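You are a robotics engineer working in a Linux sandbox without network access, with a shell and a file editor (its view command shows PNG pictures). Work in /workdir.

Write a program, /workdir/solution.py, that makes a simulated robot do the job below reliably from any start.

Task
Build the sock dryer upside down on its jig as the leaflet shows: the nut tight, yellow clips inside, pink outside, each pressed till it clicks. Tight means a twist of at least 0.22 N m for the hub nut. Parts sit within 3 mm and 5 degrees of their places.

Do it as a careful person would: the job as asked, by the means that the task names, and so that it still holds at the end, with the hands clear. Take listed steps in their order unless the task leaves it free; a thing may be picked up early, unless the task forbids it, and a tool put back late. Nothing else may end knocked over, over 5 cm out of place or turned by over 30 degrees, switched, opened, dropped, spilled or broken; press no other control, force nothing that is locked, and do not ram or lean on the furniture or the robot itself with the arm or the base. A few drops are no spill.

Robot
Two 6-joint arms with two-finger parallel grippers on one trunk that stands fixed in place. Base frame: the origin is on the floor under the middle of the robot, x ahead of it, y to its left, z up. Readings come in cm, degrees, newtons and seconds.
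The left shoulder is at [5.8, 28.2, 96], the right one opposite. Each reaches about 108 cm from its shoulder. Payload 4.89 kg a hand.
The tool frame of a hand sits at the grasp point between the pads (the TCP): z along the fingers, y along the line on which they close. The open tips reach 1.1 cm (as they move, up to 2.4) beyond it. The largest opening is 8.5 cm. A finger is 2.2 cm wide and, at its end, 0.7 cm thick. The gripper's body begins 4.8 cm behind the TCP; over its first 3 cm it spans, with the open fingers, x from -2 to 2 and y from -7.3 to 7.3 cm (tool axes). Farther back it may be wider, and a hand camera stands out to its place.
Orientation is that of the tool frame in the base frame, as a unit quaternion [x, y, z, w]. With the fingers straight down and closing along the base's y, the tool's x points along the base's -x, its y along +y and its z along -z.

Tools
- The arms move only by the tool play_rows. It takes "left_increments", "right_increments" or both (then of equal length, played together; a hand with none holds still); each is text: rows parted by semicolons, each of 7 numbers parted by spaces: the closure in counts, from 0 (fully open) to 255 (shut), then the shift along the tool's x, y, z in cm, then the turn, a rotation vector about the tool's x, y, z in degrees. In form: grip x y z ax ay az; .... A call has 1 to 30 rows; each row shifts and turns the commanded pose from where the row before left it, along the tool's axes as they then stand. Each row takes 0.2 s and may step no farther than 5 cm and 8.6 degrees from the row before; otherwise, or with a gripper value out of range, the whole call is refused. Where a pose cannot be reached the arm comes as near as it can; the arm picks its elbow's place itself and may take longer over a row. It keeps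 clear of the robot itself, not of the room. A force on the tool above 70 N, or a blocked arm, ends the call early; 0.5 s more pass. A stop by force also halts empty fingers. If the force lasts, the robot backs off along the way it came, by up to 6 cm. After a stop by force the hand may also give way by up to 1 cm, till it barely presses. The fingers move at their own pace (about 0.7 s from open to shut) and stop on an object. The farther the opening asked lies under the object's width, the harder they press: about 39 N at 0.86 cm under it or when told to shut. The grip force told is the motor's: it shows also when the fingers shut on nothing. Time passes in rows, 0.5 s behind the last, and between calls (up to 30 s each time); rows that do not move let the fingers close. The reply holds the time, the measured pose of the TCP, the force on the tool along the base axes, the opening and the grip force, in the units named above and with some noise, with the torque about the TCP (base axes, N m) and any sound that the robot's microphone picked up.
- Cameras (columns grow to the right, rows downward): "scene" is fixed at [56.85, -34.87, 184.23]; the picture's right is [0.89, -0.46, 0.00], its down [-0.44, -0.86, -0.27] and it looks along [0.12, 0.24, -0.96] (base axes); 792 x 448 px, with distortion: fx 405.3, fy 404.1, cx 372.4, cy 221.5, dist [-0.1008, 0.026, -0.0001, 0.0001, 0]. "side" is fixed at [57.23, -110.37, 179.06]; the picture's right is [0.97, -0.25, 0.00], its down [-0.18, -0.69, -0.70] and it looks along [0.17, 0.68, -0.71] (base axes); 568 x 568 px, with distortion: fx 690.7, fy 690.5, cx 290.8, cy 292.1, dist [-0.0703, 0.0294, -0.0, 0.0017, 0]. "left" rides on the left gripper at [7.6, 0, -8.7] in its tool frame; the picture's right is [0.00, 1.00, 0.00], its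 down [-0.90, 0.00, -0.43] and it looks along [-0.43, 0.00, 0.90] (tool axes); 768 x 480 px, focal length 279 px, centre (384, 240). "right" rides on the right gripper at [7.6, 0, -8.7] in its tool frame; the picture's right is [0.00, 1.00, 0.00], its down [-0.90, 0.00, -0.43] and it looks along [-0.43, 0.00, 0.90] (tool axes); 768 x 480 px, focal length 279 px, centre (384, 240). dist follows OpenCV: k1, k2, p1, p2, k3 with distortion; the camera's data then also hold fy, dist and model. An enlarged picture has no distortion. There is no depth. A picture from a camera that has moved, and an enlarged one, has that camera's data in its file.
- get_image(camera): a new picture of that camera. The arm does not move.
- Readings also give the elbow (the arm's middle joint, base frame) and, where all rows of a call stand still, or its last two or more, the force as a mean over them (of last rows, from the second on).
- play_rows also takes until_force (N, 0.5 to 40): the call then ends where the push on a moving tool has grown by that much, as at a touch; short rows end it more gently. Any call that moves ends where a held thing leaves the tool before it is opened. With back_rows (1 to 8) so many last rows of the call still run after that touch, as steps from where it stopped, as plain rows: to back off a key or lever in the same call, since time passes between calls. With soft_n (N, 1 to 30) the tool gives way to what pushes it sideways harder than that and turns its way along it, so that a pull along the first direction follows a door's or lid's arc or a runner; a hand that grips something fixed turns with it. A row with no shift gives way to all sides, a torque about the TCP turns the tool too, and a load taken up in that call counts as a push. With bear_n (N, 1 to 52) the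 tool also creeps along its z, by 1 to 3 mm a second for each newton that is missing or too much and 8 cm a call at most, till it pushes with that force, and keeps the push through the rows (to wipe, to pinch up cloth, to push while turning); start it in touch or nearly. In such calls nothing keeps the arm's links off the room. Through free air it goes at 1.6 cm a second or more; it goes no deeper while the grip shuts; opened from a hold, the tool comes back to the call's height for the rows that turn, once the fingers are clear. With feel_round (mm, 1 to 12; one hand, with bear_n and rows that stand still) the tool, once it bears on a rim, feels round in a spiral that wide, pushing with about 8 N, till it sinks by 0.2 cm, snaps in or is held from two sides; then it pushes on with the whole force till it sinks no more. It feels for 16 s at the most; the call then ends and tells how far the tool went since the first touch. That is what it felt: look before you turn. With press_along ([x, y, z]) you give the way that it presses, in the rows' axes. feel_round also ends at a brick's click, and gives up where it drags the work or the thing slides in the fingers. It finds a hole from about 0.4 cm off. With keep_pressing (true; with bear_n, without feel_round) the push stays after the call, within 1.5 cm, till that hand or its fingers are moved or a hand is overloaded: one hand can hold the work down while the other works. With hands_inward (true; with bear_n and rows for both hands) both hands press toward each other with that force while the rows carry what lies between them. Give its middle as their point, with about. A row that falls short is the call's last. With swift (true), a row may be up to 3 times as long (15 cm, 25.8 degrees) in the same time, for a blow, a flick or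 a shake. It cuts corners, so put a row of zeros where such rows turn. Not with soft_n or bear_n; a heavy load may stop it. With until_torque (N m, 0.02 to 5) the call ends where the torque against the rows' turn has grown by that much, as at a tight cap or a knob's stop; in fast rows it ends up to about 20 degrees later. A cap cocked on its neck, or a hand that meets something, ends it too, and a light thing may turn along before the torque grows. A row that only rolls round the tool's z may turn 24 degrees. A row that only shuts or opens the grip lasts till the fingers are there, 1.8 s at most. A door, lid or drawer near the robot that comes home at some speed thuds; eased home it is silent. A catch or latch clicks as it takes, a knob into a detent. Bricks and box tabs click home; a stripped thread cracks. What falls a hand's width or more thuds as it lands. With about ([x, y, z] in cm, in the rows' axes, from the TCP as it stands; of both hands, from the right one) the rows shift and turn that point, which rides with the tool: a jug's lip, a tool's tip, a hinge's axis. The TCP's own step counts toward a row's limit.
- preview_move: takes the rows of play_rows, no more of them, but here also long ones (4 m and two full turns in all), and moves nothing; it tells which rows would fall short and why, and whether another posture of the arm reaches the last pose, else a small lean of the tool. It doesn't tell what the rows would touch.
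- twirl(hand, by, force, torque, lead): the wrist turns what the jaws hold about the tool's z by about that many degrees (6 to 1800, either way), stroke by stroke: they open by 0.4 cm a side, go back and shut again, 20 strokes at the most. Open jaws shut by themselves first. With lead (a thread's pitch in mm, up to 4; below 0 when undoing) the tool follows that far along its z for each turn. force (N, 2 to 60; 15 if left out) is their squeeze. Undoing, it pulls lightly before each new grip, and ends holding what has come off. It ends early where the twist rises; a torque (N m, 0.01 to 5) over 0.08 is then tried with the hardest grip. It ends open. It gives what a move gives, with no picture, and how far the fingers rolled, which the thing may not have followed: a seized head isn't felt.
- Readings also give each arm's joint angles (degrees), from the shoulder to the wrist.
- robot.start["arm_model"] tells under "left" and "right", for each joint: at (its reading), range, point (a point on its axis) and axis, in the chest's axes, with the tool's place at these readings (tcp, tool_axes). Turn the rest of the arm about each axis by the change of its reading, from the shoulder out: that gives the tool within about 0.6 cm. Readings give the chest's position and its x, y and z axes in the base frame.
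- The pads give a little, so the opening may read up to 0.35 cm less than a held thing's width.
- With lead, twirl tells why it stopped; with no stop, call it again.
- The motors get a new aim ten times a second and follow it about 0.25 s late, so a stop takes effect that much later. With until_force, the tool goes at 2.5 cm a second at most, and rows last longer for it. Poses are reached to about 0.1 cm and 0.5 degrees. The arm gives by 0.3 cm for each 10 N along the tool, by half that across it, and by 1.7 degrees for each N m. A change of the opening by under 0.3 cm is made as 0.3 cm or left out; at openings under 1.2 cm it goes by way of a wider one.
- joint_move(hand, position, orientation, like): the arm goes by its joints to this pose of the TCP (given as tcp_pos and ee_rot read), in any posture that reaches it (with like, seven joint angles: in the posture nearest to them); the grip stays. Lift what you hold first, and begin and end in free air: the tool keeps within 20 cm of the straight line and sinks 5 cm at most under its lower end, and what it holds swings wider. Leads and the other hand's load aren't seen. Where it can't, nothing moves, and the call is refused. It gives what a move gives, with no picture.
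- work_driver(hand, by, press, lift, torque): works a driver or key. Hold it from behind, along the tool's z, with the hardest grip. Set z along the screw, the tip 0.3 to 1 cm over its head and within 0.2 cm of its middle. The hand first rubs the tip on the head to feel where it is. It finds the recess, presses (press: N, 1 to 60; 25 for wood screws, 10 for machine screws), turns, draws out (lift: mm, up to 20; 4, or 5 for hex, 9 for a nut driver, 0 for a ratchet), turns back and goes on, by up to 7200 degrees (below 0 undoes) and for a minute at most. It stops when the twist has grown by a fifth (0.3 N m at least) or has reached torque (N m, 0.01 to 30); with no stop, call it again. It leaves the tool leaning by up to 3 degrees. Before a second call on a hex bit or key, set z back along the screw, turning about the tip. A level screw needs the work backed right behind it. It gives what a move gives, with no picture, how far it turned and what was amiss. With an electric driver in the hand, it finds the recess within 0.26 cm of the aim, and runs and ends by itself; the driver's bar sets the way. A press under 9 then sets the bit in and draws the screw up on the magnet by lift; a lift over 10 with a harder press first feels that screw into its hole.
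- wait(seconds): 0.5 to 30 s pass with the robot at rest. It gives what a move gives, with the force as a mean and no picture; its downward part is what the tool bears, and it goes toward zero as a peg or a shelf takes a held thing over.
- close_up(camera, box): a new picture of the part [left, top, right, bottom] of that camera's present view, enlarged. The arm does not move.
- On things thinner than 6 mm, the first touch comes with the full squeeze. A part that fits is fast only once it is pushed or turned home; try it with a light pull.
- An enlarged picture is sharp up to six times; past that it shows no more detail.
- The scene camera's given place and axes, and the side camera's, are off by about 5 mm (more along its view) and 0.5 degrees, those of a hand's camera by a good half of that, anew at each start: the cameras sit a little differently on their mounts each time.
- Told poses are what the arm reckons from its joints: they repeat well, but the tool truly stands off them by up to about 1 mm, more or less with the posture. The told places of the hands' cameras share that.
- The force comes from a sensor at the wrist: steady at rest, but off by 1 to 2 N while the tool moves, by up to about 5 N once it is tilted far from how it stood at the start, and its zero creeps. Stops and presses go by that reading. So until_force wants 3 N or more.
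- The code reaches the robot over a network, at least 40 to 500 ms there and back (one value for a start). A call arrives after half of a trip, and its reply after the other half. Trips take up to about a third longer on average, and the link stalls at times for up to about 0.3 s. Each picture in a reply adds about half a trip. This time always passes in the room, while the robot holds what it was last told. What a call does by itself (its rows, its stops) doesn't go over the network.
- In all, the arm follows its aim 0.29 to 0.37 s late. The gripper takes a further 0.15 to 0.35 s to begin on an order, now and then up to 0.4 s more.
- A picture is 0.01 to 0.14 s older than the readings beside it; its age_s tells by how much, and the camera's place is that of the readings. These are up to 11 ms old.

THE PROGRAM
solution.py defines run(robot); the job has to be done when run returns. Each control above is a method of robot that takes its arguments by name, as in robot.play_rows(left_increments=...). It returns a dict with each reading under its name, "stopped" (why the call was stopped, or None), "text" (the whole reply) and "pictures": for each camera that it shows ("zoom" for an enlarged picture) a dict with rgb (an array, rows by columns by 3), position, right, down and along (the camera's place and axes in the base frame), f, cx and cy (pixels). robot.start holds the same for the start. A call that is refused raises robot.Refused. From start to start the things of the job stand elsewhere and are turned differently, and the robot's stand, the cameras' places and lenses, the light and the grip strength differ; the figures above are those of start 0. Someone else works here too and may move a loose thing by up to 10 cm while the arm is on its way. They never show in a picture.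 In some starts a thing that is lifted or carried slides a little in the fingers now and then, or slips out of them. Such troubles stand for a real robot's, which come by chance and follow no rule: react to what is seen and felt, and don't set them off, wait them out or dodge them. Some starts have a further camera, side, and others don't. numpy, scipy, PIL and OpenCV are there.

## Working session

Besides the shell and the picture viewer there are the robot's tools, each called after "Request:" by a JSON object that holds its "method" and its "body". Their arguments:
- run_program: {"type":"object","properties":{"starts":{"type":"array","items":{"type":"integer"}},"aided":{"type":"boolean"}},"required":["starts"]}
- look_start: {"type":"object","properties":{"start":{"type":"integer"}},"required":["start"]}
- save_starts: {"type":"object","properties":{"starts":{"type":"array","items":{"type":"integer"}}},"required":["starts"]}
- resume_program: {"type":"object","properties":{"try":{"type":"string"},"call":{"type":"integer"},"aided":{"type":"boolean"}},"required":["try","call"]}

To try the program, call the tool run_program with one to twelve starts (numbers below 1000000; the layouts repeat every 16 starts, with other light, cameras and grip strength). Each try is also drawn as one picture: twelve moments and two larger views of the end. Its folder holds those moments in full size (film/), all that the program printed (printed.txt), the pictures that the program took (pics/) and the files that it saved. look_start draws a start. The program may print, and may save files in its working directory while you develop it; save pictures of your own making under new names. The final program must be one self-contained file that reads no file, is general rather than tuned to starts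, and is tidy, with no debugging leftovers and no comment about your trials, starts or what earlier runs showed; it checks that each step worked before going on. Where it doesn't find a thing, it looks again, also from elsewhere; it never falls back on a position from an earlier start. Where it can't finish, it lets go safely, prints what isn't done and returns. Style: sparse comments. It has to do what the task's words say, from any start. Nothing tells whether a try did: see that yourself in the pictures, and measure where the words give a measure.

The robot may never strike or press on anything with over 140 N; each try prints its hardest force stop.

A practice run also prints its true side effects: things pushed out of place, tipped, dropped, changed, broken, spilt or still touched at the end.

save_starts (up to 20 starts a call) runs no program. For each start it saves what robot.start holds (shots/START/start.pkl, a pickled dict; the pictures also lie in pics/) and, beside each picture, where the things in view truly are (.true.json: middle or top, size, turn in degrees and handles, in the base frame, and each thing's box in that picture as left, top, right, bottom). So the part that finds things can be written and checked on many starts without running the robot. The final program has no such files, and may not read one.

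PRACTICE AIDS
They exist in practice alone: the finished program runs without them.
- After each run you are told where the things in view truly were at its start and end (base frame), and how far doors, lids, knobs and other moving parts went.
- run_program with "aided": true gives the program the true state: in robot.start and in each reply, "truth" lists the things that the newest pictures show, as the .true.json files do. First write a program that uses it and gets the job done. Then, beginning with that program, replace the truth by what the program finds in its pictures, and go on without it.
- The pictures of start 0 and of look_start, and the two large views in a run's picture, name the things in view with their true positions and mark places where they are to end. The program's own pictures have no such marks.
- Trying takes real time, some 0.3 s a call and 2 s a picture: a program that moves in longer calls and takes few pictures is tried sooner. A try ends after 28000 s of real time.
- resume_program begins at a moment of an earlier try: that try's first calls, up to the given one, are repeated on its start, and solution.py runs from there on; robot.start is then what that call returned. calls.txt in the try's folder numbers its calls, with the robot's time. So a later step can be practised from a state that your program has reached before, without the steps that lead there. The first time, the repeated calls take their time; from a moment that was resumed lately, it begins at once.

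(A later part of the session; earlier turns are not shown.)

```bash
cd /workdir && ls && cat mk.sh && wc -l src/*.py && cat src/a_core.py
```

```text
__pycache__
cal0.py
dev.py
fitclip.py
kin0.py
last.sh
lf.py
lib0.py
mk.sh
mont.py
pics
pl.py
runs
shots
show.py
solution.py
src
start0
sv.py
t0.py
t1.py
t2.py
td.py
tri.py
v
#!/bin/bash
# usage: mk.sh main.py [state.pkl]
cd /workdir
cat src/[a-z]_*.py src/dev_rec.py > solution.py
if [ -n "$2" ]; then echo "STATE='$(base64 -w0 $2)'" >> solution.py; fi
cat $1 >> solution.py
python3 -m py_compile solution.py
  289 src/a_core.py
   88 src/b_parts.py
  123 src/b_search.py
  168 src/c_hand.py
  112 src/d_room.py
   58 src/dev_rec.py
   88 src/e_world.py
  303 src/f_job.py
 1229 total
"""Builds the sock dryer on its jig: six arms, the hub nut, the yellow clips, the pink clips.

Lengths are in cm and angles in degrees. A pose is a 4x4 matrix in the base frame.
"""
import cv2
import numpy as np
from scipy.spatial import ConvexHull
from scipy.spatial.transform import Rotation

UP = np.array([0.0, 0.0, 1.0])


# ---------------------------------------------------------------- poses

def rot(vector):
    return cv2.Rodrigues(np.radians(np.asarray(vector, float)))[0]


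def pose(position=(0, 0, 0), turn=(0, 0, 0)):
    T = np.eye(4)
    T[:3, :3] = rot(turn) if np.ndim(turn) == 1 else turn
    T[:3, 3] = position
    return T


def flat(x, y, z, yaw=0.0):
    return pose((x, y, z), (0, 0, yaw))


def inv(T):
    return pose(-T[:3, :3].T @ T[:3, 3], T[:3, :3].T)


def apply(T, points):
    return np.asarray(points, float) @ T[:3, :3].T + T[:3, 3]


def shifted(T, step):
    return pose(T[:3, 3] + step, T[:3, :3])


def raised(T, height):
    return shifted(T, height * UP)


def turn_between(A, B):
    """Rotation vector from A to B in A's axes."""
    return Rotation.from_matrix(A[:3, :3].T @ B[:3, :3]).as_rotvec(degrees=True)


def distance(A, B):
    return float(np.linalg.norm(A[:3, 3] - B[:3, 3]))


def yaw_of(T):
    return float(np.degrees(np.arctan2(T[1, 0], T[0, 0])))


def lean_of(T):
    return float(np.degrees(np.arccos(np.clip(T[2, 2], -1, 1))))


def wrap(angle):
    return (angle + 180.0) % 360.0 - 180.0


def heading(yaw):
    return np.array([np.cos(np.radians(yaw)), np.sin(np.radians(yaw)), 0.0])


def tool(position, yaw=0.0, tilt=0.0, roll=0.0):
    """Fingers down, the camera looking along yaw; tilt swings the fingertips that way."""
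    turn = rot((0, 0, yaw)) @ rot((roll, 0, 0)) @ rot((0, -tilt, 0)) @ np.diag([-1.0, 1.0, -1.0])
    return pose(position, turn)


# ---------------------------------------------------------------- pictures

class View:
    """A picture with its camera; `told` is the camera's pose as the robot gives it."""

    def __init__(self, picture, correction=None):
        self.rgb = np.asarray(picture["rgb"], np.float32)
        self.smooth = cv2.GaussianBlur(self.rgb, (0, 0), 0.8)
        axes = np.array([picture["right"], picture["down"], picture["along"]], float).T
        self.told = pose(picture["position"], Rotation.from_matrix(axes).as_matrix())
        self.camera = self.told if correction is None else self.told @ correction
        self.focal = np.array([picture["f"], picture.get("fy", picture["f"])], float)
        self.centre = np.array([picture["cx"], picture["cy"]], float) - 0.5
        self.dist = picture.get("dist")
        self.size = np.array(self.rgb.shape[1::-1])
        self.hidden = np.zeros(self.rgb.shape[:2], np.uint8)

    def pixels(self, local):
        """Pixels of points given in the camera's frame."""
        xy = local[..., :2] / np.maximum(local[..., 2:], 0.5)
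        if self.dist is not None:
            k1, k2, p1, p2, k3 = self.dist
            x, y = xy[..., 0], xy[..., 1]
            r2 = np.minimum(x * x + y * y, 2.0)
            gain = 1 + r2 * (k1 + r2 * (k2 + r2 * k3))
            xy = np.stack([x * gain + 2 * p1 * x * y + p2 * (r2 + 2 * x * x),
                           y * gain + p1 * (r2 + 2 * y * y) + 2 * p2 * x * y], -1)
        return xy * self.focal + self.centre

    def project(self, points):
        return self.pixels(apply(inv(self.camera), points))

    def hide(self, corners):
        """Leaves out what a convex body with these corners covers."""
        cv2.fillConvexPoly(self.hidden, cv2.convexHull(self.project(corners).astype(np.int32)), 1)

    def shows(self, uv, margin=0):
        cell = np.clip(uv, margin, self.size - 1 - margin)
        return np.all(cell == uv, -1) & (self.hidden[cell[..., 1].astype(int), cell[..., 0].astype(int)] == 0)

    def sample(self, uv):
        grid = np.asarray(uv, np.float32)
        rows = grid.reshape(-1, grid.shape[-2], 2)
        values = cv2.remap(self.smooth, rows[..., 0], rows[..., 1], cv2.INTER_LINEAR,
                           borderMode=cv2.BORDER_REPLICATE)
        return values.reshape(grid.shape[:-1] + (3,))


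# Colour weights that fall across an edge, from a part's face outward.
LIGHT = (0.33, 0.34, 0.33)
TEAL = (-1.0, 0.5, 0.5)
WOOD = (1.0, 0.0, -1.0)
YELLOW = (0.25, 0.25, -1.0)
PINK = (0.45, -1.0, 0.35)


class Edges:
    """Sample points along a part's edges, in the part's frame.

    A point counts where the face `front` looks toward the camera and the face `back` away.
    """

    def __init__(self):
        self.rows = []

    def line(self, a, b, outward, colour, front=None, back=None, spacing=0.25, tag=0):
        a, b = np.array(a, float), np.array(b, float)
        length = np.linalg.norm(b - a)
        count = max(2, int(length / spacing + 0.37))
        for share in (np.arange(count) + 0.5) / count:
            self.point(a + share * (b - a), (b - a) / length, outward, colour, front, back, tag)

    def point(self, at, tangent, outward, colour, front=None, back=None, tag=0):
        faces = [np.zeros(3) if face is None else face for face in (front, back)]
        self.rows.append(np.concatenate([at, tangent, outward, colour, *faces, [tag]]))

    def circle(self, centre, radius, colour, sign=1, count=24, tag=0):
        for angle in np.arange(count) * 360.0 / count:
            out = heading(angle)
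            self.point(centre + radius * out, heading(angle + 90), sign * out, colour, tag=tag)

    def wall(self, a, b, out, depth, colour, spacing=0.25, tag=0):
        """The rim a-b of a top face and the foot of the wall below it."""
        a, b, out = np.array(a, float), np.array(b, float), np.array(out, float)
        self.line(a, b, out, colour, back=out, spacing=spacing, tag=tag)
        self.line(a, b, out, LIGHT, front=out, spacing=spacing, tag=tag)
        if depth:
            self.line(a - depth * UP, b - depth * UP, out, colour, front=out, spacing=2 * spacing, tag=tag)

    def table(self):
        return np.array(self.rows)


def find_edges(view, local, edges, reach):
    """Searches across each edge point, `local` being the part's pose in the camera's frame.

    Returns the rows of the points in view, the pixels found, the normals and the contrasts.
    """
    turn = local[:3, :3]
    points = apply(local, edges[:, 0:3])
    uv = view.pixels(points)
    front = np.sum(edges[:, 12:15] @ turn.T * points, 1)
    back = np.sum(edges[:, 15:18] @ turn.T * points, 1)
    rows = np.flatnonzero(view.shows(uv, 4) & (front <= 0) & (back >= 0) & (points[:, 2] > 2))
    if not len(rows):
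        return rows, np.zeros((0, 2)), np.zeros((0, 2)), np.zeros(0)
    edges, points, uv = edges[rows], points[rows], uv[rows]
    along = view.pixels(points + 0.01 * edges[:, 3:6] @ turn.T) - uv
    along /= np.linalg.norm(along, axis=1, keepdims=True) + 1e-9
    normal = along[:, ::-1] * [1, -1]
    out = view.pixels(points + 0.01 * edges[:, 6:9] @ turn.T) - uv
    normal *= np.where(np.sum(normal * out, 1) < 0, -1, 1)[:, None]

    scale = view.focal[0] / np.median(points[:, 2])
    span = float(np.clip(reach * scale, 2.0, 70.0))
    offsets = np.arange(-np.ceil(span) - 2, np.ceil(span) + 2.25, 0.5)
    line = uv[:, None] + offsets[None, :, None] * normal[:, None]
    spread = np.clip(0.04 * scale, 0.7, 3.0)
    colours = sum(view.sample(line + k * spread * along[:, None]) for k in (-2, -1, 0, 1, 2)) / 5
    profile = np.einsum("nkc,nc->nk", colours, edges[:, 9:12])
    fall = profile[:, :-4] - profile[:, 4:]
    offsets = offsets[2:-2]
    peak = (fall[:, 1:-1] >= fall[:, :-2]) & (fall[:, 1:-1] > fall[:, 2:])
    best = np.argmax(peak * fall[:, 1:-1] * np.exp(-0.7 * (offsets[1:-1] / span) ** 2), 1) + 1
    index = np.arange(len(rows))
    low, top, high = fall[index, best - 1], fall[index, best], fall[index, best + 1]
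    fine = np.clip(0.25 * (high - low) / np.maximum(2 * top - low - high, 1e-6), -0.5, 0.5)
    found = uv + (offsets[best] + fine)[:, None] * normal
    return rows, found, normal, top * peak[index, best - 1]


class Fit:
    """Fits parameters to edges. Each item is (view, edges, x -> the part's pose in that camera)."""

    def __init__(self, items, start, spread, reaches=(0.5, 0.25, 0.12, 0.06)):
        start, spread = np.array(start, float), np.array(spread, float)
        self.items, self.x = items, start.copy()
        for reach in reaches:
            self.match(reach)
            for step in range(5):
                errors = self.errors(self.x)
                slopes = np.stack([(self.errors(self.x + 1e-3 * unit) - errors) / 1e-3
                                   for unit in np.eye(len(start))], 1)
                limit = np.maximum(0.6, self.scales * reach * 0.6 ** (step + 1))
                weights = self.weights / (1 + (errors / limit) ** 2) ** 2 / np.maximum(limit, 1.0) ** 2
                normal = slopes.T @ (slopes * weights[:, None]) + np.diag(spread ** -2.0)
                pull = slopes.T @ (weights * errors) + (self.x - start) / spread ** 2
                self.x = self.x - np.linalg.solve(normal, pull)
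        self.residuals = self.errors(self.x)
        self.good = (self.weights > 0) & (np.abs(self.residuals) < np.maximum(0.8, 0.025 * self.scales))
        self.sigma = np.sqrt(np.diag(np.linalg.inv(normal)))

    def match(self, reach):
        self.matches, weights, scales, tags, owners = [], [], [], [], []
        for number, (view, edges, place) in enumerate(self.items):
            local = place(self.x)
            rows, found, normal, contrast = find_edges(view, local, edges, reach)
            self.matches.append((edges[rows, :3], found, normal))
            weights.append(np.clip(contrast / 12.0, 0, 1) ** 2 * (contrast > 2.5))
            scales.append(view.focal[0] / apply(local, edges[rows, :3])[:, 2])
            tags.append(edges[rows, 18])
            owners.append(np.full(len(rows), number))
        self.weights, self.scales = np.concatenate(weights), np.concatenate(scales)
        self.tags, self.owners = np.concatenate(tags), np.concatenate(owners)

    def errors(self, x):
        return np.concatenate([np.sum((view.pixels(apply(place(x), points)) - found) * normal, 1)
                               for (view, _, place), (points, found, normal) in zip(self.items, self.matches)])

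    def share(self, *tags):
        """The share of the points in view (with one of these tags) that lie on an edge."""
        chosen = np.isin(self.tags, tags) if tags else np.ones(len(self.tags), bool)
        return float(self.good[chosen].mean()) if chosen.sum() >= 4 else 0.0


class Solid:
    """A part of one colour, made of convex pieces, for fitting its outline from any side."""

    def __init__(self, *pieces, spacing=0.15):
        self.planes, rows = [], []
        for number, corners in enumerate(pieces):
            hull = ConvexHull(corners)
            self.planes.append(hull.equations)
            for face, neighbours in enumerate(hull.neighbors):
                for corner, other in enumerate(neighbours):
                    front, back = hull.equations[face, :3], hull.equations[other, :3]
                    if front @ back < 0.9999:
                        edges = Edges()
                        a, b = hull.points[np.delete(hull.simplices[face], corner)]
                        edges.line(a, b, front + back, (0, 0, 0), front, back, spacing, tag=number)
                        rows += edges.rows
        self.table = np.array(rows)

    def outline(self, local, colour):
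        """The edge points on the outline, `local` being the part's pose in the camera's frame."""
        eye = inv(local)[:3, 3]
        rays = self.table[:, :3] - eye
        keep = (np.sum(self.table[:, 12:15] * rays, 1) < 0) & (np.sum(self.table[:, 15:18] * rays, 1) > 0)
        table, rays = self.table[keep], rays[keep]
        keep = np.ones(len(table), bool)
        for number, planes in enumerate(self.planes):
            slope = rays @ planes[:, :3].T
            cross = (0.05 - planes[:, :3] @ eye - planes[:, 3]) / np.where(slope == 0, 1e-9, slope)
            covered = np.where(slope < 0, cross, -np.inf).max(1) < np.where(slope >= 0, cross, np.inf).min(1)
            keep &= ~covered | (table[:, 18] == number)
        table = table[keep]
        table[:, 9:12], table[:, 12:18] = colour, 0
        return table


def rings(*levels, count=12):
    """Corners of a round piece from (radius, height) pairs."""
    return [radius * heading(360.0 * (k + 0.5) / count) + height * UP for radius, height in levels for k in range(count)]
```

```bash
cd /workdir && cat src/b_parts.py src/b_search.py
```

```text
# ---------------------------------------------------------------- the parts

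TABLE = 74.0

# Jig: origin on the table under the hub's stud, x toward the middle of a side of its plate.
PLATE_HALF, PLATE_TOP, RIB_TOP = 15.4, 0.8, 1.6
HUB_RADIUS, HUB_TOP, STUD_RADIUS, STUD_TOP = 3.6, 2.72, 0.8, 4.07
PIN_CIRCLE = 2.3
SPOKES = (30, 90, 150, -150, -90, -30)

# Arm: origin under its pin hole, x toward the sockets.
ARM_START, ARM_END, ARM_HALF, ARM_TOP, COLLAR_TOP = -0.75, 13.75, 0.7, 1.2, 1.4
ARM_MIDDLE = (ARM_START + ARM_END) / 2
SOCKET_AT = {"yellow": 6.85, "pink": 12.5}

# Nut: origin under its middle.
NUT_RADIUS, NUT_FLANGE, KNOB_RADIUS, NUT_TOP = 3.3, 0.4, 1.8, 2.4

# Clip: origin at the peg's tip, z toward the jaws, y across its flat faces.
CLIP_HALF, PEG_LENGTH, CLIP_TOP = 0.59, 1.0, 6.8
CLIP_OUTLINE = ((1.0, 1.82), (0.53, 5.5), (0.3, CLIP_TOP))

# Block that holds the clips: origin on the table under its middle, x along it.
BLOCK_HALF, BLOCK_TOP = (7.5, 4.6), 1.6
BLOCK_HOLES = [(x, y) for x in (-5.5, 0.0, 5.5) for y in (-2.8, 2.8)]

# Leaflet: origin at the middle of its foot, x toward its back.
LEAFLET_HALF, LEAFLET_LENGTH, LEAFLET_LEAN = 21.15, 30.3, 30.0

OUTLINE, SLOT, RIB, PIN, END, HOLE, BORE = range(1, 8)
BODY, FLANGE, PEG = range(3)


def jig_edges():
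    edges = Edges()
    for spoke in SPOKES:
        out, side = heading(spoke - 30), heading(spoke + 60)
        middle = PLATE_HALF * out + PLATE_TOP * UP
        edges.wall(middle - 7.3 * side, middle + 7.3 * side, out, 0, WOOD, spacing=0.6, tag=OUTLINE)
        out, side = heading(spoke), heading(spoke + 90)
        for sign in (1, -1):
            slot, rib = 0.8 * sign * side + HUB_TOP * UP, 0.68 * sign * side + RIB_TOP * UP
            edges.line(slot + 1.6 * out, slot + 3.3 * out, -sign * side, LIGHT, spacing=0.15, tag=SLOT)
            edges.line(rib + 5 * out, rib + 14 * out, sign * side, LIGHT, spacing=0.8, tag=RIB)
        edges.circle(PIN_CIRCLE * out + 2.64 * UP, 0.3, LIGHT, count=8, tag=PIN)
    edges.circle(3.97 * UP, STUD_RADIUS, LIGHT, count=16, tag=PIN)
    return edges.table()


def arm_edges():
    edges = Edges()
    for sign in (1, -1):
        side = np.array([0, sign * ARM_HALF, ARM_TOP])
        edges.wall(side + (ARM_START + 0.1, 0, 0), side + (ARM_END - 0.1, 0, 0), (0, sign, 0), ARM_TOP, TEAL, tag=OUTLINE)
    for x, sign in ((ARM_START, -1), (ARM_END, 1)):
        edges.wall((x, -0.6, ARM_TOP), (x, 0.6, ARM_TOP), (sign, 0, 0), ARM_TOP, TEAL, spacing=0.1, tag=END)
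    edges.circle(ARM_TOP * UP, 0.325, LIGHT, sign=-1, count=20, tag=HOLE)
    for x in SOCKET_AT.values():
        edges.circle(np.array([x, 0, 1.3]), 0.31, LIGHT, sign=-1, count=20, tag=BORE)
    return edges.table()


def block_edges():
    edges = Edges()
    x, y = BLOCK_HALF
    for sign in (1, -1):
        edges.wall((-x, sign * y, BLOCK_TOP), (x, sign * y, BLOCK_TOP), (0, sign, 0), BLOCK_TOP, WOOD, 0.5, OUTLINE)
        edges.wall((sign * x, -y, BLOCK_TOP), (sign * x, y, BLOCK_TOP), (sign, 0, 0), BLOCK_TOP, WOOD, 0.5, OUTLINE)
    return edges.table()


def leaflet_edges():
    edges = Edges()
    slope = rot((0, LEAFLET_LEAN, 0)) @ UP
    edges.line((0, -LEAFLET_HALF, 0), (0, LEAFLET_HALF, 0), -slope, LIGHT, spacing=1.0, tag=OUTLINE)
    for sign in (1, -1):
        corner = np.array([0, sign * LEAFLET_HALF, 0])
        edges.line(corner, corner + LEAFLET_LENGTH * slope, (0, sign, 0), LIGHT, spacing=1.0, tag=END)
    return edges.table()


JIG_EDGES, ARM_EDGES, BLOCK_EDGES, LEAFLET_EDGES = jig_edges(), arm_edges(), block_edges(), leaflet_edges()
NUT_SOLID = Solid(rings((KNOB_RADIUS, NUT_FLANGE), (KNOB_RADIUS, NUT_TOP), count=24),
                  rings((NUT_RADIUS, 0), (NUT_RADIUS, NUT_FLANGE), count=48), spacing=0.4)
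CLIP_SOLID = Solid([(i * half, k * CLIP_HALF, z) for half, z in CLIP_OUTLINE for i in (1, -1) for k in (1, -1)],
                   rings((0.65, PEG_LENGTH), (0.65, 1.3)), rings((0.215, 0), (0.295, 0.08), (0.295, PEG_LENGTH)))


# ---------------------------------------------------------------- searching the table

WORK_MIDDLE, WORK_HALF = (85.0, 0.0), (42.0, 80.0)


def tint(rgb, name):
    """How much of the named colour each pixel has, from 0 to 1."""
    r, g, b = np.moveaxis(rgb, -1, 0)
    mean = (r + g + b) / 3 + 10
    if name == "white":
        return np.log(np.minimum(np.minimum(r, g), b) + 10)
    amount, low, high = {"teal": (np.minimum(g, b) - r - 0.7 * np.abs(b - g), 0.05, 0.3),
                         "wood": (r - b, 0.12, 0.35),
                         "yellow": (2 * g - r - b, 0.25, 0.5),
                         "pink": (r + b - 2 * g, 0.25, 0.55)}[name]
    return np.clip((amount / mean - low) / (high - low), 0, 1)


def hexagon(u, v):
    return np.max([np.abs(u * x + v * y) for x, y, _ in map(heading, (0, 60, 120))], 0) - PLATE_HALF


def rectangle(half_u, half_v):
    return lambda u, v: np.maximum(np.abs(u) - half_u, np.abs(v) - half_v)


class Overhead:
    """A picture redrawn as seen from above, on a level plane at the given height."""

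    CELL = 0.25

    def __init__(self, view, height, middle=WORK_MIDDLE, half=WORK_HALF):
        axes = [np.arange(middle[k] - half[k], middle[k] + half[k], self.CELL) for k in (0, 1)]
        self.points = np.stack(np.meshgrid(*axes, [height], indexing="ij"), -1)[:, :, 0]
        uv = view.project(self.points)
        self.seen = view.shows(uv) & (apply(inv(view.camera), self.points)[..., 2] > 2)
        self.rgb = view.sample(uv)

    def search(self, colour, shape, yaws, least, apart, inner=2.0, gap=0.4, outer=1.0):
        """Places (score, pose) where a shape has more of the colour than its surroundings, the best first.

        `shape` gives the distance outside its outline for coordinates along and across it.
        """
        amount = tint(self.rgb, colour).astype(np.float32)
        amount[~self.seen] = np.median(amount[self.seen]) if colour == "white" and self.seen.any() else 0
        grid = np.arange(-100, 101) * self.CELL
        x, y = np.meshgrid(grid, grid, indexing="ij")
        scores = []
        for yaw in yaws:
            c, s, _ = heading(yaw)
            outside = shape(c * x + s * y, c * y - s * x)
            rim, ring = (outside > -inner) & (outside < -0.1), (outside > gap) & (outside < gap + outer)
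            size = int(np.abs(np.argwhere(ring) - 100).max())
            kernel = (rim / rim.sum() - ring / ring.sum())[100 - size:101 + size, 100 - size:101 + size]
            scores.append(cv2.filter2D(amount, -1, kernel.astype(np.float32), borderType=cv2.BORDER_REPLICATE))
        best, turn, found = np.max(scores, 0), np.argmax(scores, 0), []
        while best.max() > least and len(found) < 30:
            cell = np.unravel_index(np.argmax(best), best.shape)
            place = flat(*self.points[cell][:2], TABLE, yaws[turn[cell]])
            found.append((float(best[cell]), place))
            local = apply(inv(place), self.points)
            best[shape(local[..., 0], local[..., 1]) < apart] = -1
        return found


LEVEL = (1, 1, 0.02, 0.05, 0.05, 5)
COARSE, FINE = (1.2, 0.6, 0.3, 0.15), (0.4, 0.2, 0.1, 0.06)


def fit_pose(views, edges, guess, spread=LEVEL, reaches=FINE, pivot=(0, 0, 0)):
    """Fits a pose; `edges` is a table, or gives one for a pose in a camera's frame.

    `spread` tells how far the guess may be off along its own axes and round them, at the pivot.
    """
    before, after = guess @ pose(pivot), inv(pose(pivot))
    items = [(view, edges(inv(view.camera) @ guess) if callable(edges) else edges,
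              lambda x, start=inv(view.camera) @ before: start @ pose(x[:3], x[3:]) @ after) for view in views]
    fit = Fit(items, np.zeros(6), spread, reaches)
    return before @ pose(fit.x[:3], fit.x[3:]) @ after, fit


def part_edges(kind, without=None):
    if kind == "arm":
        return ARM_EDGES
    solid, colour = {"nut": (NUT_SOLID, LIGHT), "yellow": (CLIP_SOLID, YELLOW), "pink": (CLIP_SOLID, PINK)}[kind]

    def outline(local):
        table = solid.outline(local, colour)
        return table[table[:, 18] != without]

    return outline


def search_jig(view):
    found = Overhead(view, TABLE + PLATE_TOP).search("wood", hexagon, range(-30, 30, 3), 0.5, 10)
    return [place for _, place in found]


def search_blocks(view):
    found = Overhead(view, TABLE + BLOCK_TOP).search("wood", rectangle(*BLOCK_HALF), range(0, 180, 6), 0.55, 4, inner=5)
    return [place for _, place in found]


def search_leaflet(view):
    def foot(u, v):
        return np.maximum(np.where(u > 4, u, -u), np.abs(v) - LEAFLET_HALF)

    found = Overhead(view, TABLE).search("white", foot, range(-45, 46, 3), 0.15, 4, inner=3)
    return [place for _, place in found]


def search_arms(view, height=TABLE, **region):
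    plan = Overhead(view, height + 0.9, **region)
    found = plan.search("teal", rectangle(ARM_END - ARM_MIDDLE, ARM_HALF), range(0, 180, 3), 0.5, 0.6, gap=0.5, outer=0.6)
    return [(score, place @ flat(-ARM_MIDDLE, 0, height - TABLE)) for score, place in found]


def search_nuts(view, height=TABLE, **region):
    plan = Overhead(view, height + NUT_FLANGE, **region)
    found = plan.search("white", lambda u, v: np.hypot(u, v) - NUT_RADIUS, [0], 0.2, 3, inner=4, gap=0.7)
    return [(score, raised(place, height - TABLE)) for score, place in found]
```

```bash
cd /workdir && cat src/c_hand.py src/d_room.py src/e_world.py
```

```text
# ---------------------------------------------------------------- the robot

SHOULDER_X, SHOULDER_Y, SHOULDER_Z = 6.0, 42.0, 96.0
ARM_LENGTH, WRIST_SIDE, WRIST_AHEAD, HAND_LENGTH = 81.7, 13.4, 10.0, 24.22
ROLL_LIMIT = 168.0
FINGER_HALF, TIP_THICKNESS = 1.1, 0.7
SHUT, WIDE = 0.0, 8.5
STIFFNESS = 18.0  # N for each cm that the tool is held back from its aim


class Trouble(Exception):
    """A step didn't work as it should."""


def finger_reach(opening):
    return np.sqrt(32.6 - (opening / 2 - 0.6) ** 2) - 3.3


def hand_balls(opening):
    """The hand as balls (x, y, z, radius) in the tool frame."""
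    inner, tip = opening / 2, finger_reach(opening)
    balls = [(0, 0, z, 4.0) for z in (-8.8, -12, -15, -18, -21)]
    balls += [(8.4, 0, -9.8, 2.2), (5.2, 0, -11, 1.6), (-4, 0, -10, 2.2)]
    for sign in (1, -1):
        balls += [(x, sign * (inner + 0.35), tip - 0.35, 0.35) for x in (-0.75, 0, 0.75)]
        balls += [(x, sign * (inner + 0.65), tip - back, 0.65) for x in (-0.5, 0.5) for back in (1.2, 2.2, 3.2)]
        balls += [(x, sign * (inner + 1.2), tip - 4.7, 1.3) for x in (-0.7, 0.7)]
        balls += [(0, sign * (inner / 2 + 2.8), -4.6, 2.0), (0, sign * 5.2, -7, 2.1)]
    return np.array(balls, float)


def finger_corners(opening):
    """Corners of the convex pieces of the fingers and the palm, in the tool frame."""
    inner, tip = opening / 2, finger_reach(opening)
    yield [(x, y, z) for x in (-2.2, 2.2) for y in (-7.3, 7.3) for z in (-4.7, -7)]
    for sign in (1, -1):
        yield [(x, sign * (inner + y), tip - back) for x in (-1.2, 1.2)
               for y, back in ((-0.05, -0.1), (0.8, -0.1), (1.4, 0.6), (1.4, 4), (-0.05, 4))]
        yield [(x, sign * y, z) for x in (-2, 2)
               for y, z in ((inner, tip - 4), (inner + 2.5, tip - 4), (7.3, -6), (1, -6))]


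def posture(side, T):
    """The reach left over, the last joint's angle and the wrist's points for a tool pose."""
    sign = 1 if side == "left" else -1
    shoulder = np.array([SHOULDER_X, sign * SHOULDER_Y, SHOULDER_Z])
    wrist = T[:3, 3] - HAND_LENGTH * T[:3, 2] - shoulder
    azimuth = np.arctan2(wrist[1], wrist[0]) + sign * np.arcsin(WRIST_SIDE / max(np.hypot(*wrist[:2]), 20))
    across = np.array([-np.sin(azimuth), np.cos(azimuth), 0.0])
    z = T[:3, 2]
    ahead = np.array([-z[2] * across[1], z[2] * across[0], z[0] * across[1] - z[1] * across[0]])
    ahead /= np.linalg.norm(ahead)
    inner = wrist - WRIST_AHEAD * ahead
    outer = inner + sign * WRIST_SIDE * across
    roll = np.degrees(np.arctan2(T[:3, 1] @ ahead, -T[:3, 0] @ ahead))
    return ARM_LENGTH - np.linalg.norm(outer), roll, np.array([wrist, inner, outer]) + shoulder


def reaches(side, T, spare=0.7):
    left_over, roll, _ = posture(side, T)
    return left_over > spare and abs(roll) < ROLL_LIMIT


def within_reach(side, T, spare=0.3):
    """The pose, drawn toward the shoulder as far as is needed."""
    for _ in range(6):
        left_over, _, points = posture(side, T)
        if left_over >= spare:
            break
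        inward = np.array([SHOULDER_X, SHOULDER_Y if side == "left" else -SHOULDER_Y, points[2, 2]]) - points[2]
        T = shifted(T, (spare - left_over + 0.05) * inward / np.linalg.norm(inward))
    return T


def line(side, start, goal, step):
    """Poses along a straight line; the last joint turns the way that its range allows."""
    swing = np.cross(start[:3, 2], goal[:3, 2])
    swing *= np.degrees(np.arccos(np.clip(start[:3, 2] @ goal[:3, 2], -1, 1))) / max(np.linalg.norm(swing), 1e-9)
    roll_from, roll_to = posture(side, start)[1], posture(side, goal)[1]

    def between(share):
        T = within_reach(side, pose(start[:3, 3] + share * (goal[:3, 3] - start[:3, 3]),
                                    rot(share * swing) @ start[:3, :3]), 0.1)
        missing = roll_from + share * (roll_to - roll_from) - posture(side, T)[1]
        return T @ pose(turn=(0, 0, missing))

    count = max(1, int(np.ceil(distance(start, goal) / step)), int(abs(roll_to - roll_from) / 30))
    while True:
        poses = [between((k + 1) / count) for k in range(count - 1)] + [goal]
        pairs = list(zip([start] + poses, poses))
        turns = [np.linalg.norm(turn_between(a, b)) for a, b in pairs]
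        if max(turns) < 8.3 and max(distance(a, b) for a, b in pairs) < 4.9:
            return poses
        if count > 500:
            raise Trouble("no smooth way for the hand")
        count = max(count + 1, int(sum(turns) / 8.3))


class Hand:
    def __init__(self, robot, side):
        self.robot, self.side = robot, side
        self.sign = 1 if side == "left" else -1
        self.rest = tool((40, 38 * self.sign, 104))
        self.opening = WIDE
        self.part = self.held = self.jig = None
        self.correction = np.eye(4)
        self.read(robot.start)
        view = View(robot.start["pictures"][side])
        self.focal, self.centre = view.focal[0], view.centre + 0.5
        self.mounts = [inv(self.pose) @ view.told]

    def read(self, reply):
        self.pose = pose(reply[self.side + "_tcp_pos"],
                         Rotation.from_quat(reply[self.side + "_ee_rot"]).as_matrix())
        self.force = np.array(reply[self.side + "_wrist_force"], float)
        self.width = reply[self.side + "_gripper_width"]
        self.stopped, self.text = reply.get("stopped"), reply["text"]

    def play(self, poses, **options):
        """Goes through the poses, one row each. Returns False if the move was stopped."""
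        counts = int(round(np.clip(255 * (1 - self.opening / 8.53), 0, 255)))
        rows, last = [], self.pose
        for T in poses:
            step = np.concatenate([apply(inv(last), T[:3, 3]), turn_between(last, T)])
            rows.append(" ".join([str(counts)] + [f"{value:.4f}" for value in step]))
            last = T
        for first in range(0, len(rows), 30):
            self.read(self.robot.play_rows(**{self.side + "_increments": ";".join(rows[first:first + 30])}, **options))
            if self.stopped:
                return False
        return True

    def move(self, *goals, step=4.0, settle=0, **options):
        poses, last = [], self.pose
        for goal in goals:
            poses += [last] * bool(poses) + line(self.side, last, goal, step)
            last = goal
        return self.play(poses + [last] * settle, **options)

    def rise(self, height, **options):
        return self.move(within_reach(self.side, raised(self.pose, height), 0.1), **options)

    def set_opening(self, opening):
        self.opening = opening
        self.play([self.pose] * 2)

    def look(self, at=None, size=None):
        """A picture from the hand's camera; with `at`, enlarged to about `size` cm around that point."""
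        if at is None:
            picture = self.robot.get_image(camera=self.side)["pictures"][self.side]
        else:
            local = apply(inv(self.pose @ self.mount() @ self.correction), at)
            half = np.clip(0.5 * size * self.focal / local[2] * np.array([1.6, 1.0]), (64, 40), self.centre)
            middle = np.clip(self.centre + self.focal * local[:2] / local[2], half, 2 * self.centre - half)
            box = [int(v) for v in np.concatenate([middle - half, middle + half])]
            picture = self.robot.close_up(camera=self.side, box=box)["pictures"]["zoom"]
        view = View(picture, self.correction)
        self.mounts.append(inv(self.pose) @ view.told)
        self.pose = view.told @ inv(self.mount())
        for corners in finger_corners(self.width):
            view.hide(apply(self.pose, corners))
        return view

    def mount(self):
        turn = Rotation.from_matrix([T[:3, :3] for T in self.mounts]).mean().as_matrix()
        return pose(np.median([T[:3, 3] for T in self.mounts], 0), turn)


# ---------------------------------------------------------------- keeping clear

def box(T, middle, half, radius=0.0):
    """A box in the frame T, grown sideways by a radius."""
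    return T @ pose(middle), half, radius


def slab(T, half, top, radius=0.0):
    return box(T, (0, 0, top - 2), (*half, 2), radius)


class Part:
    """An arm, the nut or a clip (kind "yellow" or "pink"); `spoke` tells where it is built in."""

    def __init__(self, kind, place):
        self.kind, self.pose, self.spoke = kind, place, None

    def middle(self):
        return apply(self.pose, {"arm": (ARM_MIDDLE, 0, 0.7), "nut": (0, 0, 1.2)}.get(self.kind, (0, 0, 3.4)))

    def boxes(self):
        if self.kind == "arm":
            return [box(self.pose, (ARM_MIDDLE, 0, 0.7), (ARM_END - ARM_MIDDLE, ARM_HALF, 0.7))]
        if self.kind == "nut":
            return [box(self.pose, (0, 0, top / 2), (0, 0, top / 2), radius)
                    for top, radius in ((NUT_FLANGE, NUT_RADIUS), (NUT_TOP, KNOB_RADIUS))]
        return [box(self.pose, (0, 0, 3.9), (0.9, CLIP_HALF, 2.9))]

    def balls(self):
        if self.kind == "arm":
            return np.array([(x, 0, 0.7, 0.75) for x in np.linspace(0, 13, 14)])
        if self.kind == "nut":
            return np.array([(*at, 0.4) for at in rings((2.9, 0.4), count=16) + rings((1.5, 0.4), count=8)])
        return np.array([(0, 0, 0.3, 0.3)] + [(0, 0, z, 0.9) for z in (2, 3.3, 4.6, 5.9)])


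def placed(T, balls):
    return np.column_stack([apply(T, balls[:, :3]), balls[:, 3]])


class Room:
    def __init__(self, boxes):
        self.turns = np.array([T[:3, :3] for T, _, _ in boxes])
        self.middles = np.array([T[:3, 3] for T, _, _ in boxes])
        self.halves = np.array([half for _, half, _ in boxes], float)
        self.radii = np.array([radius for _, _, radius in boxes])

    def gap(self, balls):
        local = (balls[None, :, :3] - self.middles[:, None]) @ self.turns
        x, y, z = np.moveaxis(np.abs(local) - self.halves[:, None], -1, 0)
        side = np.hypot(np.maximum(x, 0), np.maximum(y, 0)) + np.minimum(np.maximum(x, y), 0) - self.radii[:, None]
        away = np.hypot(np.maximum(side, 0), np.maximum(z, 0)) + np.minimum(np.maximum(side, z), 0)
        return float((away - balls[:, 3]).min())

    def clearance(self, side, T, balls):
        """The gap round a tool pose, for balls in the tool frame and the wrist."""
        wrist = np.column_stack([posture(side, T)[2], np.full(3, 6.5)])
        return self.gap(np.vstack([placed(T, balls), wrist]))

    def route(self, side, start, goal, balls, margin=1.2):
        """Waypoints of a low way that keeps clear."""
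        ends = [self.clearance(side, T, balls) for T in (start, goal)]
        level, best = max(start[2, 3], goal[2, 3]), (-np.inf, None)
        for lift, back in ((0, 0), (1.5, 0), (3, 0), (5, 0), (8, 0), (3, 8), (8, 8), (12, 0), (8, 16), (16, 16)):
            tops = [within_reach(side, shifted(T, (-back, 0, level + lift - T[2, 3]))) for T in (start, goal)]
            stops = [start] + [T for T, end in zip(tops, (start, goal)) if distance(T, end) > 0.3] + [goal]
            spare = np.inf
            for a, b in zip(stops, stops[1:]):
                for T in line(side, a, b, 1.2):
                    need = min(margin, *(gap - 0.15 + 0.1 * np.hypot(*(T - end)[:2, 3])
                                         for gap, end in zip(ends, (start, goal))))
                    spare = min(spare, self.clearance(side, T, balls) - need)
            if spare >= 0:
                return stops[1:]
            best = max(best, (spare, stops[1:]), key=lambda entry: entry[0])
        if best[0] < -margin / 2:
            raise Trouble("no clear way for the hand")
        return best[1]


# ---------------------------------------------------------------- grips

HOVER = {"arm": 3.0, "nut": 3.5, "yellow": 4.8, "pink": 4.8}
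OPENING = {"arm": 2.4, "nut": 5.2, "yellow": 2.8, "pink": 2.8}
HELD_WIDTH = {"arm": 2 * ARM_HALF, "nut": 2 * KNOB_RADIUS, "yellow": 2 * CLIP_HALF, "pink": 2 * CLIP_HALF}


def pinch(x, floor, kind, yaw, tilt, roll=0.0):
    """A grip at x on a part's axis, with the lowest corner of the fingertips at the height `floor`."""
    T = tool((0, 0, 0), yaw, tilt, roll)
    tip = finger_reach(HELD_WIDTH[kind])
    corners = [(i * FINGER_HALF, k * (OPENING[kind] / 2 + TIP_THICKNESS), tip) for i in (1, -1) for k in (1, -1)]
    contact = apply(T, (0, 0, tip - 0.6))
    return shifted(T, (x - contact[0], -contact[1], floor - apply(T, corners)[:, 2].min()))


def grips(kind):
    """Tool poses in a part's frame, each with a cost that grows the less plain the grip is."""
    if kind == "arm":
        return [(abs(tilt) / 10 + abs(roll) / 2 + extra + (yaw == 180) * 0.8, pinch(x, 0.15, kind, yaw, tilt, roll))
                for x, extra in ((4.0, 0), (9.7, 1), (6.0, 1), (2.8, 1.5), (12.5, 2.5)) for yaw in (0, 180)
                for tilt in (0, 10, -10, 20, -20, 30, -30, 40, -40) for roll in (0, 6, -6, 12, -12, 18, -18)]
    if kind == "nut":
        return [(tilt / 5, pinch(0, NUT_FLANGE + 0.15, kind, yaw, tilt))
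                for yaw in range(0, 360, 15) for tilt in (0, 10, 20, 30, 38, 45)]
    return [(abs(tilt - 10) / 8 + (tilt < 0), tool((0, 0, 5.8), yaw, tilt))
            for yaw in (0, 180) for tilt in range(-35, 36, 5)]


GRIPS = {kind: sorted(grips(kind), key=lambda entry: entry[0]) for kind in OPENING}


# ---------------------------------------------------------------- what lies where, and plans

class World:
    def __init__(self):
        self.jig = self.leaflet = None
        self.blocks, self.parts = [], []

    def loose(self, kind):
        return [part for part in self.parts if part.kind == kind and part.spoke is None]

    def built(self, kind):
        return {part.spoke: part for part in self.parts if part.kind == kind and part.spoke is not None}

    def room(self, without=None):
        """The table counts as a little lower than it is, as fingertips must come close to it."""
        boxes = [slab(self.jig, (60, 120), -0.85),
                 slab(self.jig, (0, 0), HUB_TOP, HUB_RADIUS), slab(self.jig, (0, 0), STUD_TOP, STUD_RADIUS)]
        for spoke in SPOKES[:3]:
            boxes += [slab(self.jig @ flat(0, 0, 0, spoke - 30), (PLATE_HALF, PLATE_HALF / np.sqrt(3)), PLATE_TOP),
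                      slab(self.jig @ flat(0, 0, 0, spoke), (16.2, 0.68), RIB_TOP)]
        boxes += [slab(block, BLOCK_HALF, BLOCK_TOP) for block in self.blocks]
        if self.leaflet is not None:
            boxes += [box(self.leaflet @ pose(turn=(0, LEAFLET_LEAN, 0)), (4, 0, LEAFLET_LENGTH / 2),
                          (4, LEAFLET_HALF, LEAFLET_LENGTH / 2 + 0.5), 0.6)]
        return Room(boxes + [piece for part in self.parts if part is not without for piece in part.boxes()])

    def seats(self, kind, jig, spoke):
        """The poses in which a part is in its place."""
        if kind == "arm":
            return [jig @ flat(0, 0, 0, spoke) @ flat(PIN_CIRCLE, 0, RIB_TOP)]
        if kind == "nut":
            return [jig @ flat(0, 0, RIB_TOP + ARM_TOP, yaw) for yaw in range(0, 360, 30)]
        arm = jig @ inv(self.jig) @ self.built("arm")[spoke].pose
        return [arm @ flat(SOCKET_AT[kind], 0, COLLAR_TOP - PEG_LENGTH, yaw) for yaw in (0, 180)]

    def holes(self):
        return [block @ flat(x, y, BLOCK_TOP - PEG_LENGTH) for block in self.blocks for x, y in BLOCK_HOLES]

    def stands(self, part):
        """Free places where a part can be put down for a new grip."""
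        room, found = self.room(without=part), []
        if part.kind in SOCKET_AT:
            places = self.holes() + [self.seats(part.kind, self.jig, spoke)[0] for spoke in self.built("arm")]
            others = [other.pose for other in self.parts if other.kind in SOCKET_AT and other is not part]
            return [place @ flat(0, 0, 0, yaw) for place in places for yaw in (0, 180)
                    if all(distance(place, other) > 2.5 for other in others)]
        for x in np.arange(-14, 8, 3.5):
            for y in np.arange(-49, 50, 3.5):
                for yaw in range(0, 360, 90):
                    place = self.jig @ flat(x, y, 0, yaw) @ flat(-ARM_MIDDLE * (part.kind == "arm"), 0, 0)
                    balls = placed(place, part.balls())
                    if apply(inv(self.jig), balls[:, :3])[:, 0].min() > -18 and room.gap(balls) > 0.75 \
                            and room.gap(balls + (0, 0, 1.6, 1.5)) > 0.5:
                        found.append(place)
        return found


def awkwardness(room, side, T, kind):
    """The cost of gripping or letting go at a tool pose; endless where that can't be done."""
    if not reaches(side, T) or not reaches(side, raised(T, HOVER[kind]), 0.3):
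        return np.inf
    gap = room.clearance(side, T, hand_balls(OPENING[kind]))
    return np.inf if gap < 0.2 else 6 * max(0.0, 0.7 - gap) + max(0.0, 1.5 - gap) / 2


def best_goal(room, side, part, grip, goals):
    """The cost and the entry of `goals` (pairs of a pose and a label) that suits a grip best."""
    if part.kind == "nut" and grip[2, 2] > -0.999:
        goals = [(place, spoke) for place, spoke in goals if spoke is None]
    costs = [awkwardness(room, side, place @ grip, part.kind) + distance(place @ grip, part.pose @ grip) / 15
             for place, _ in goals]
    return (min(costs), goals[int(np.argmin(costs))]) if goals else (np.inf, None)


def best_grip(room, side, part, goals, limit=np.inf):
    """The cost, the grip and the entry of `goals` for moving a part in one go."""
    best = (limit, None, None)
    for cost, grip in GRIPS[part.kind]:
        if cost >= best[0]:
            break
        cost += awkwardness(room, side, part.pose @ grip, part.kind)
        if cost < best[0]:
            more, goal = best_goal(room, side, part, grip, goals)
            if cost + more < best[0]:
                best = (cost + more, grip, goal)
    return best
```

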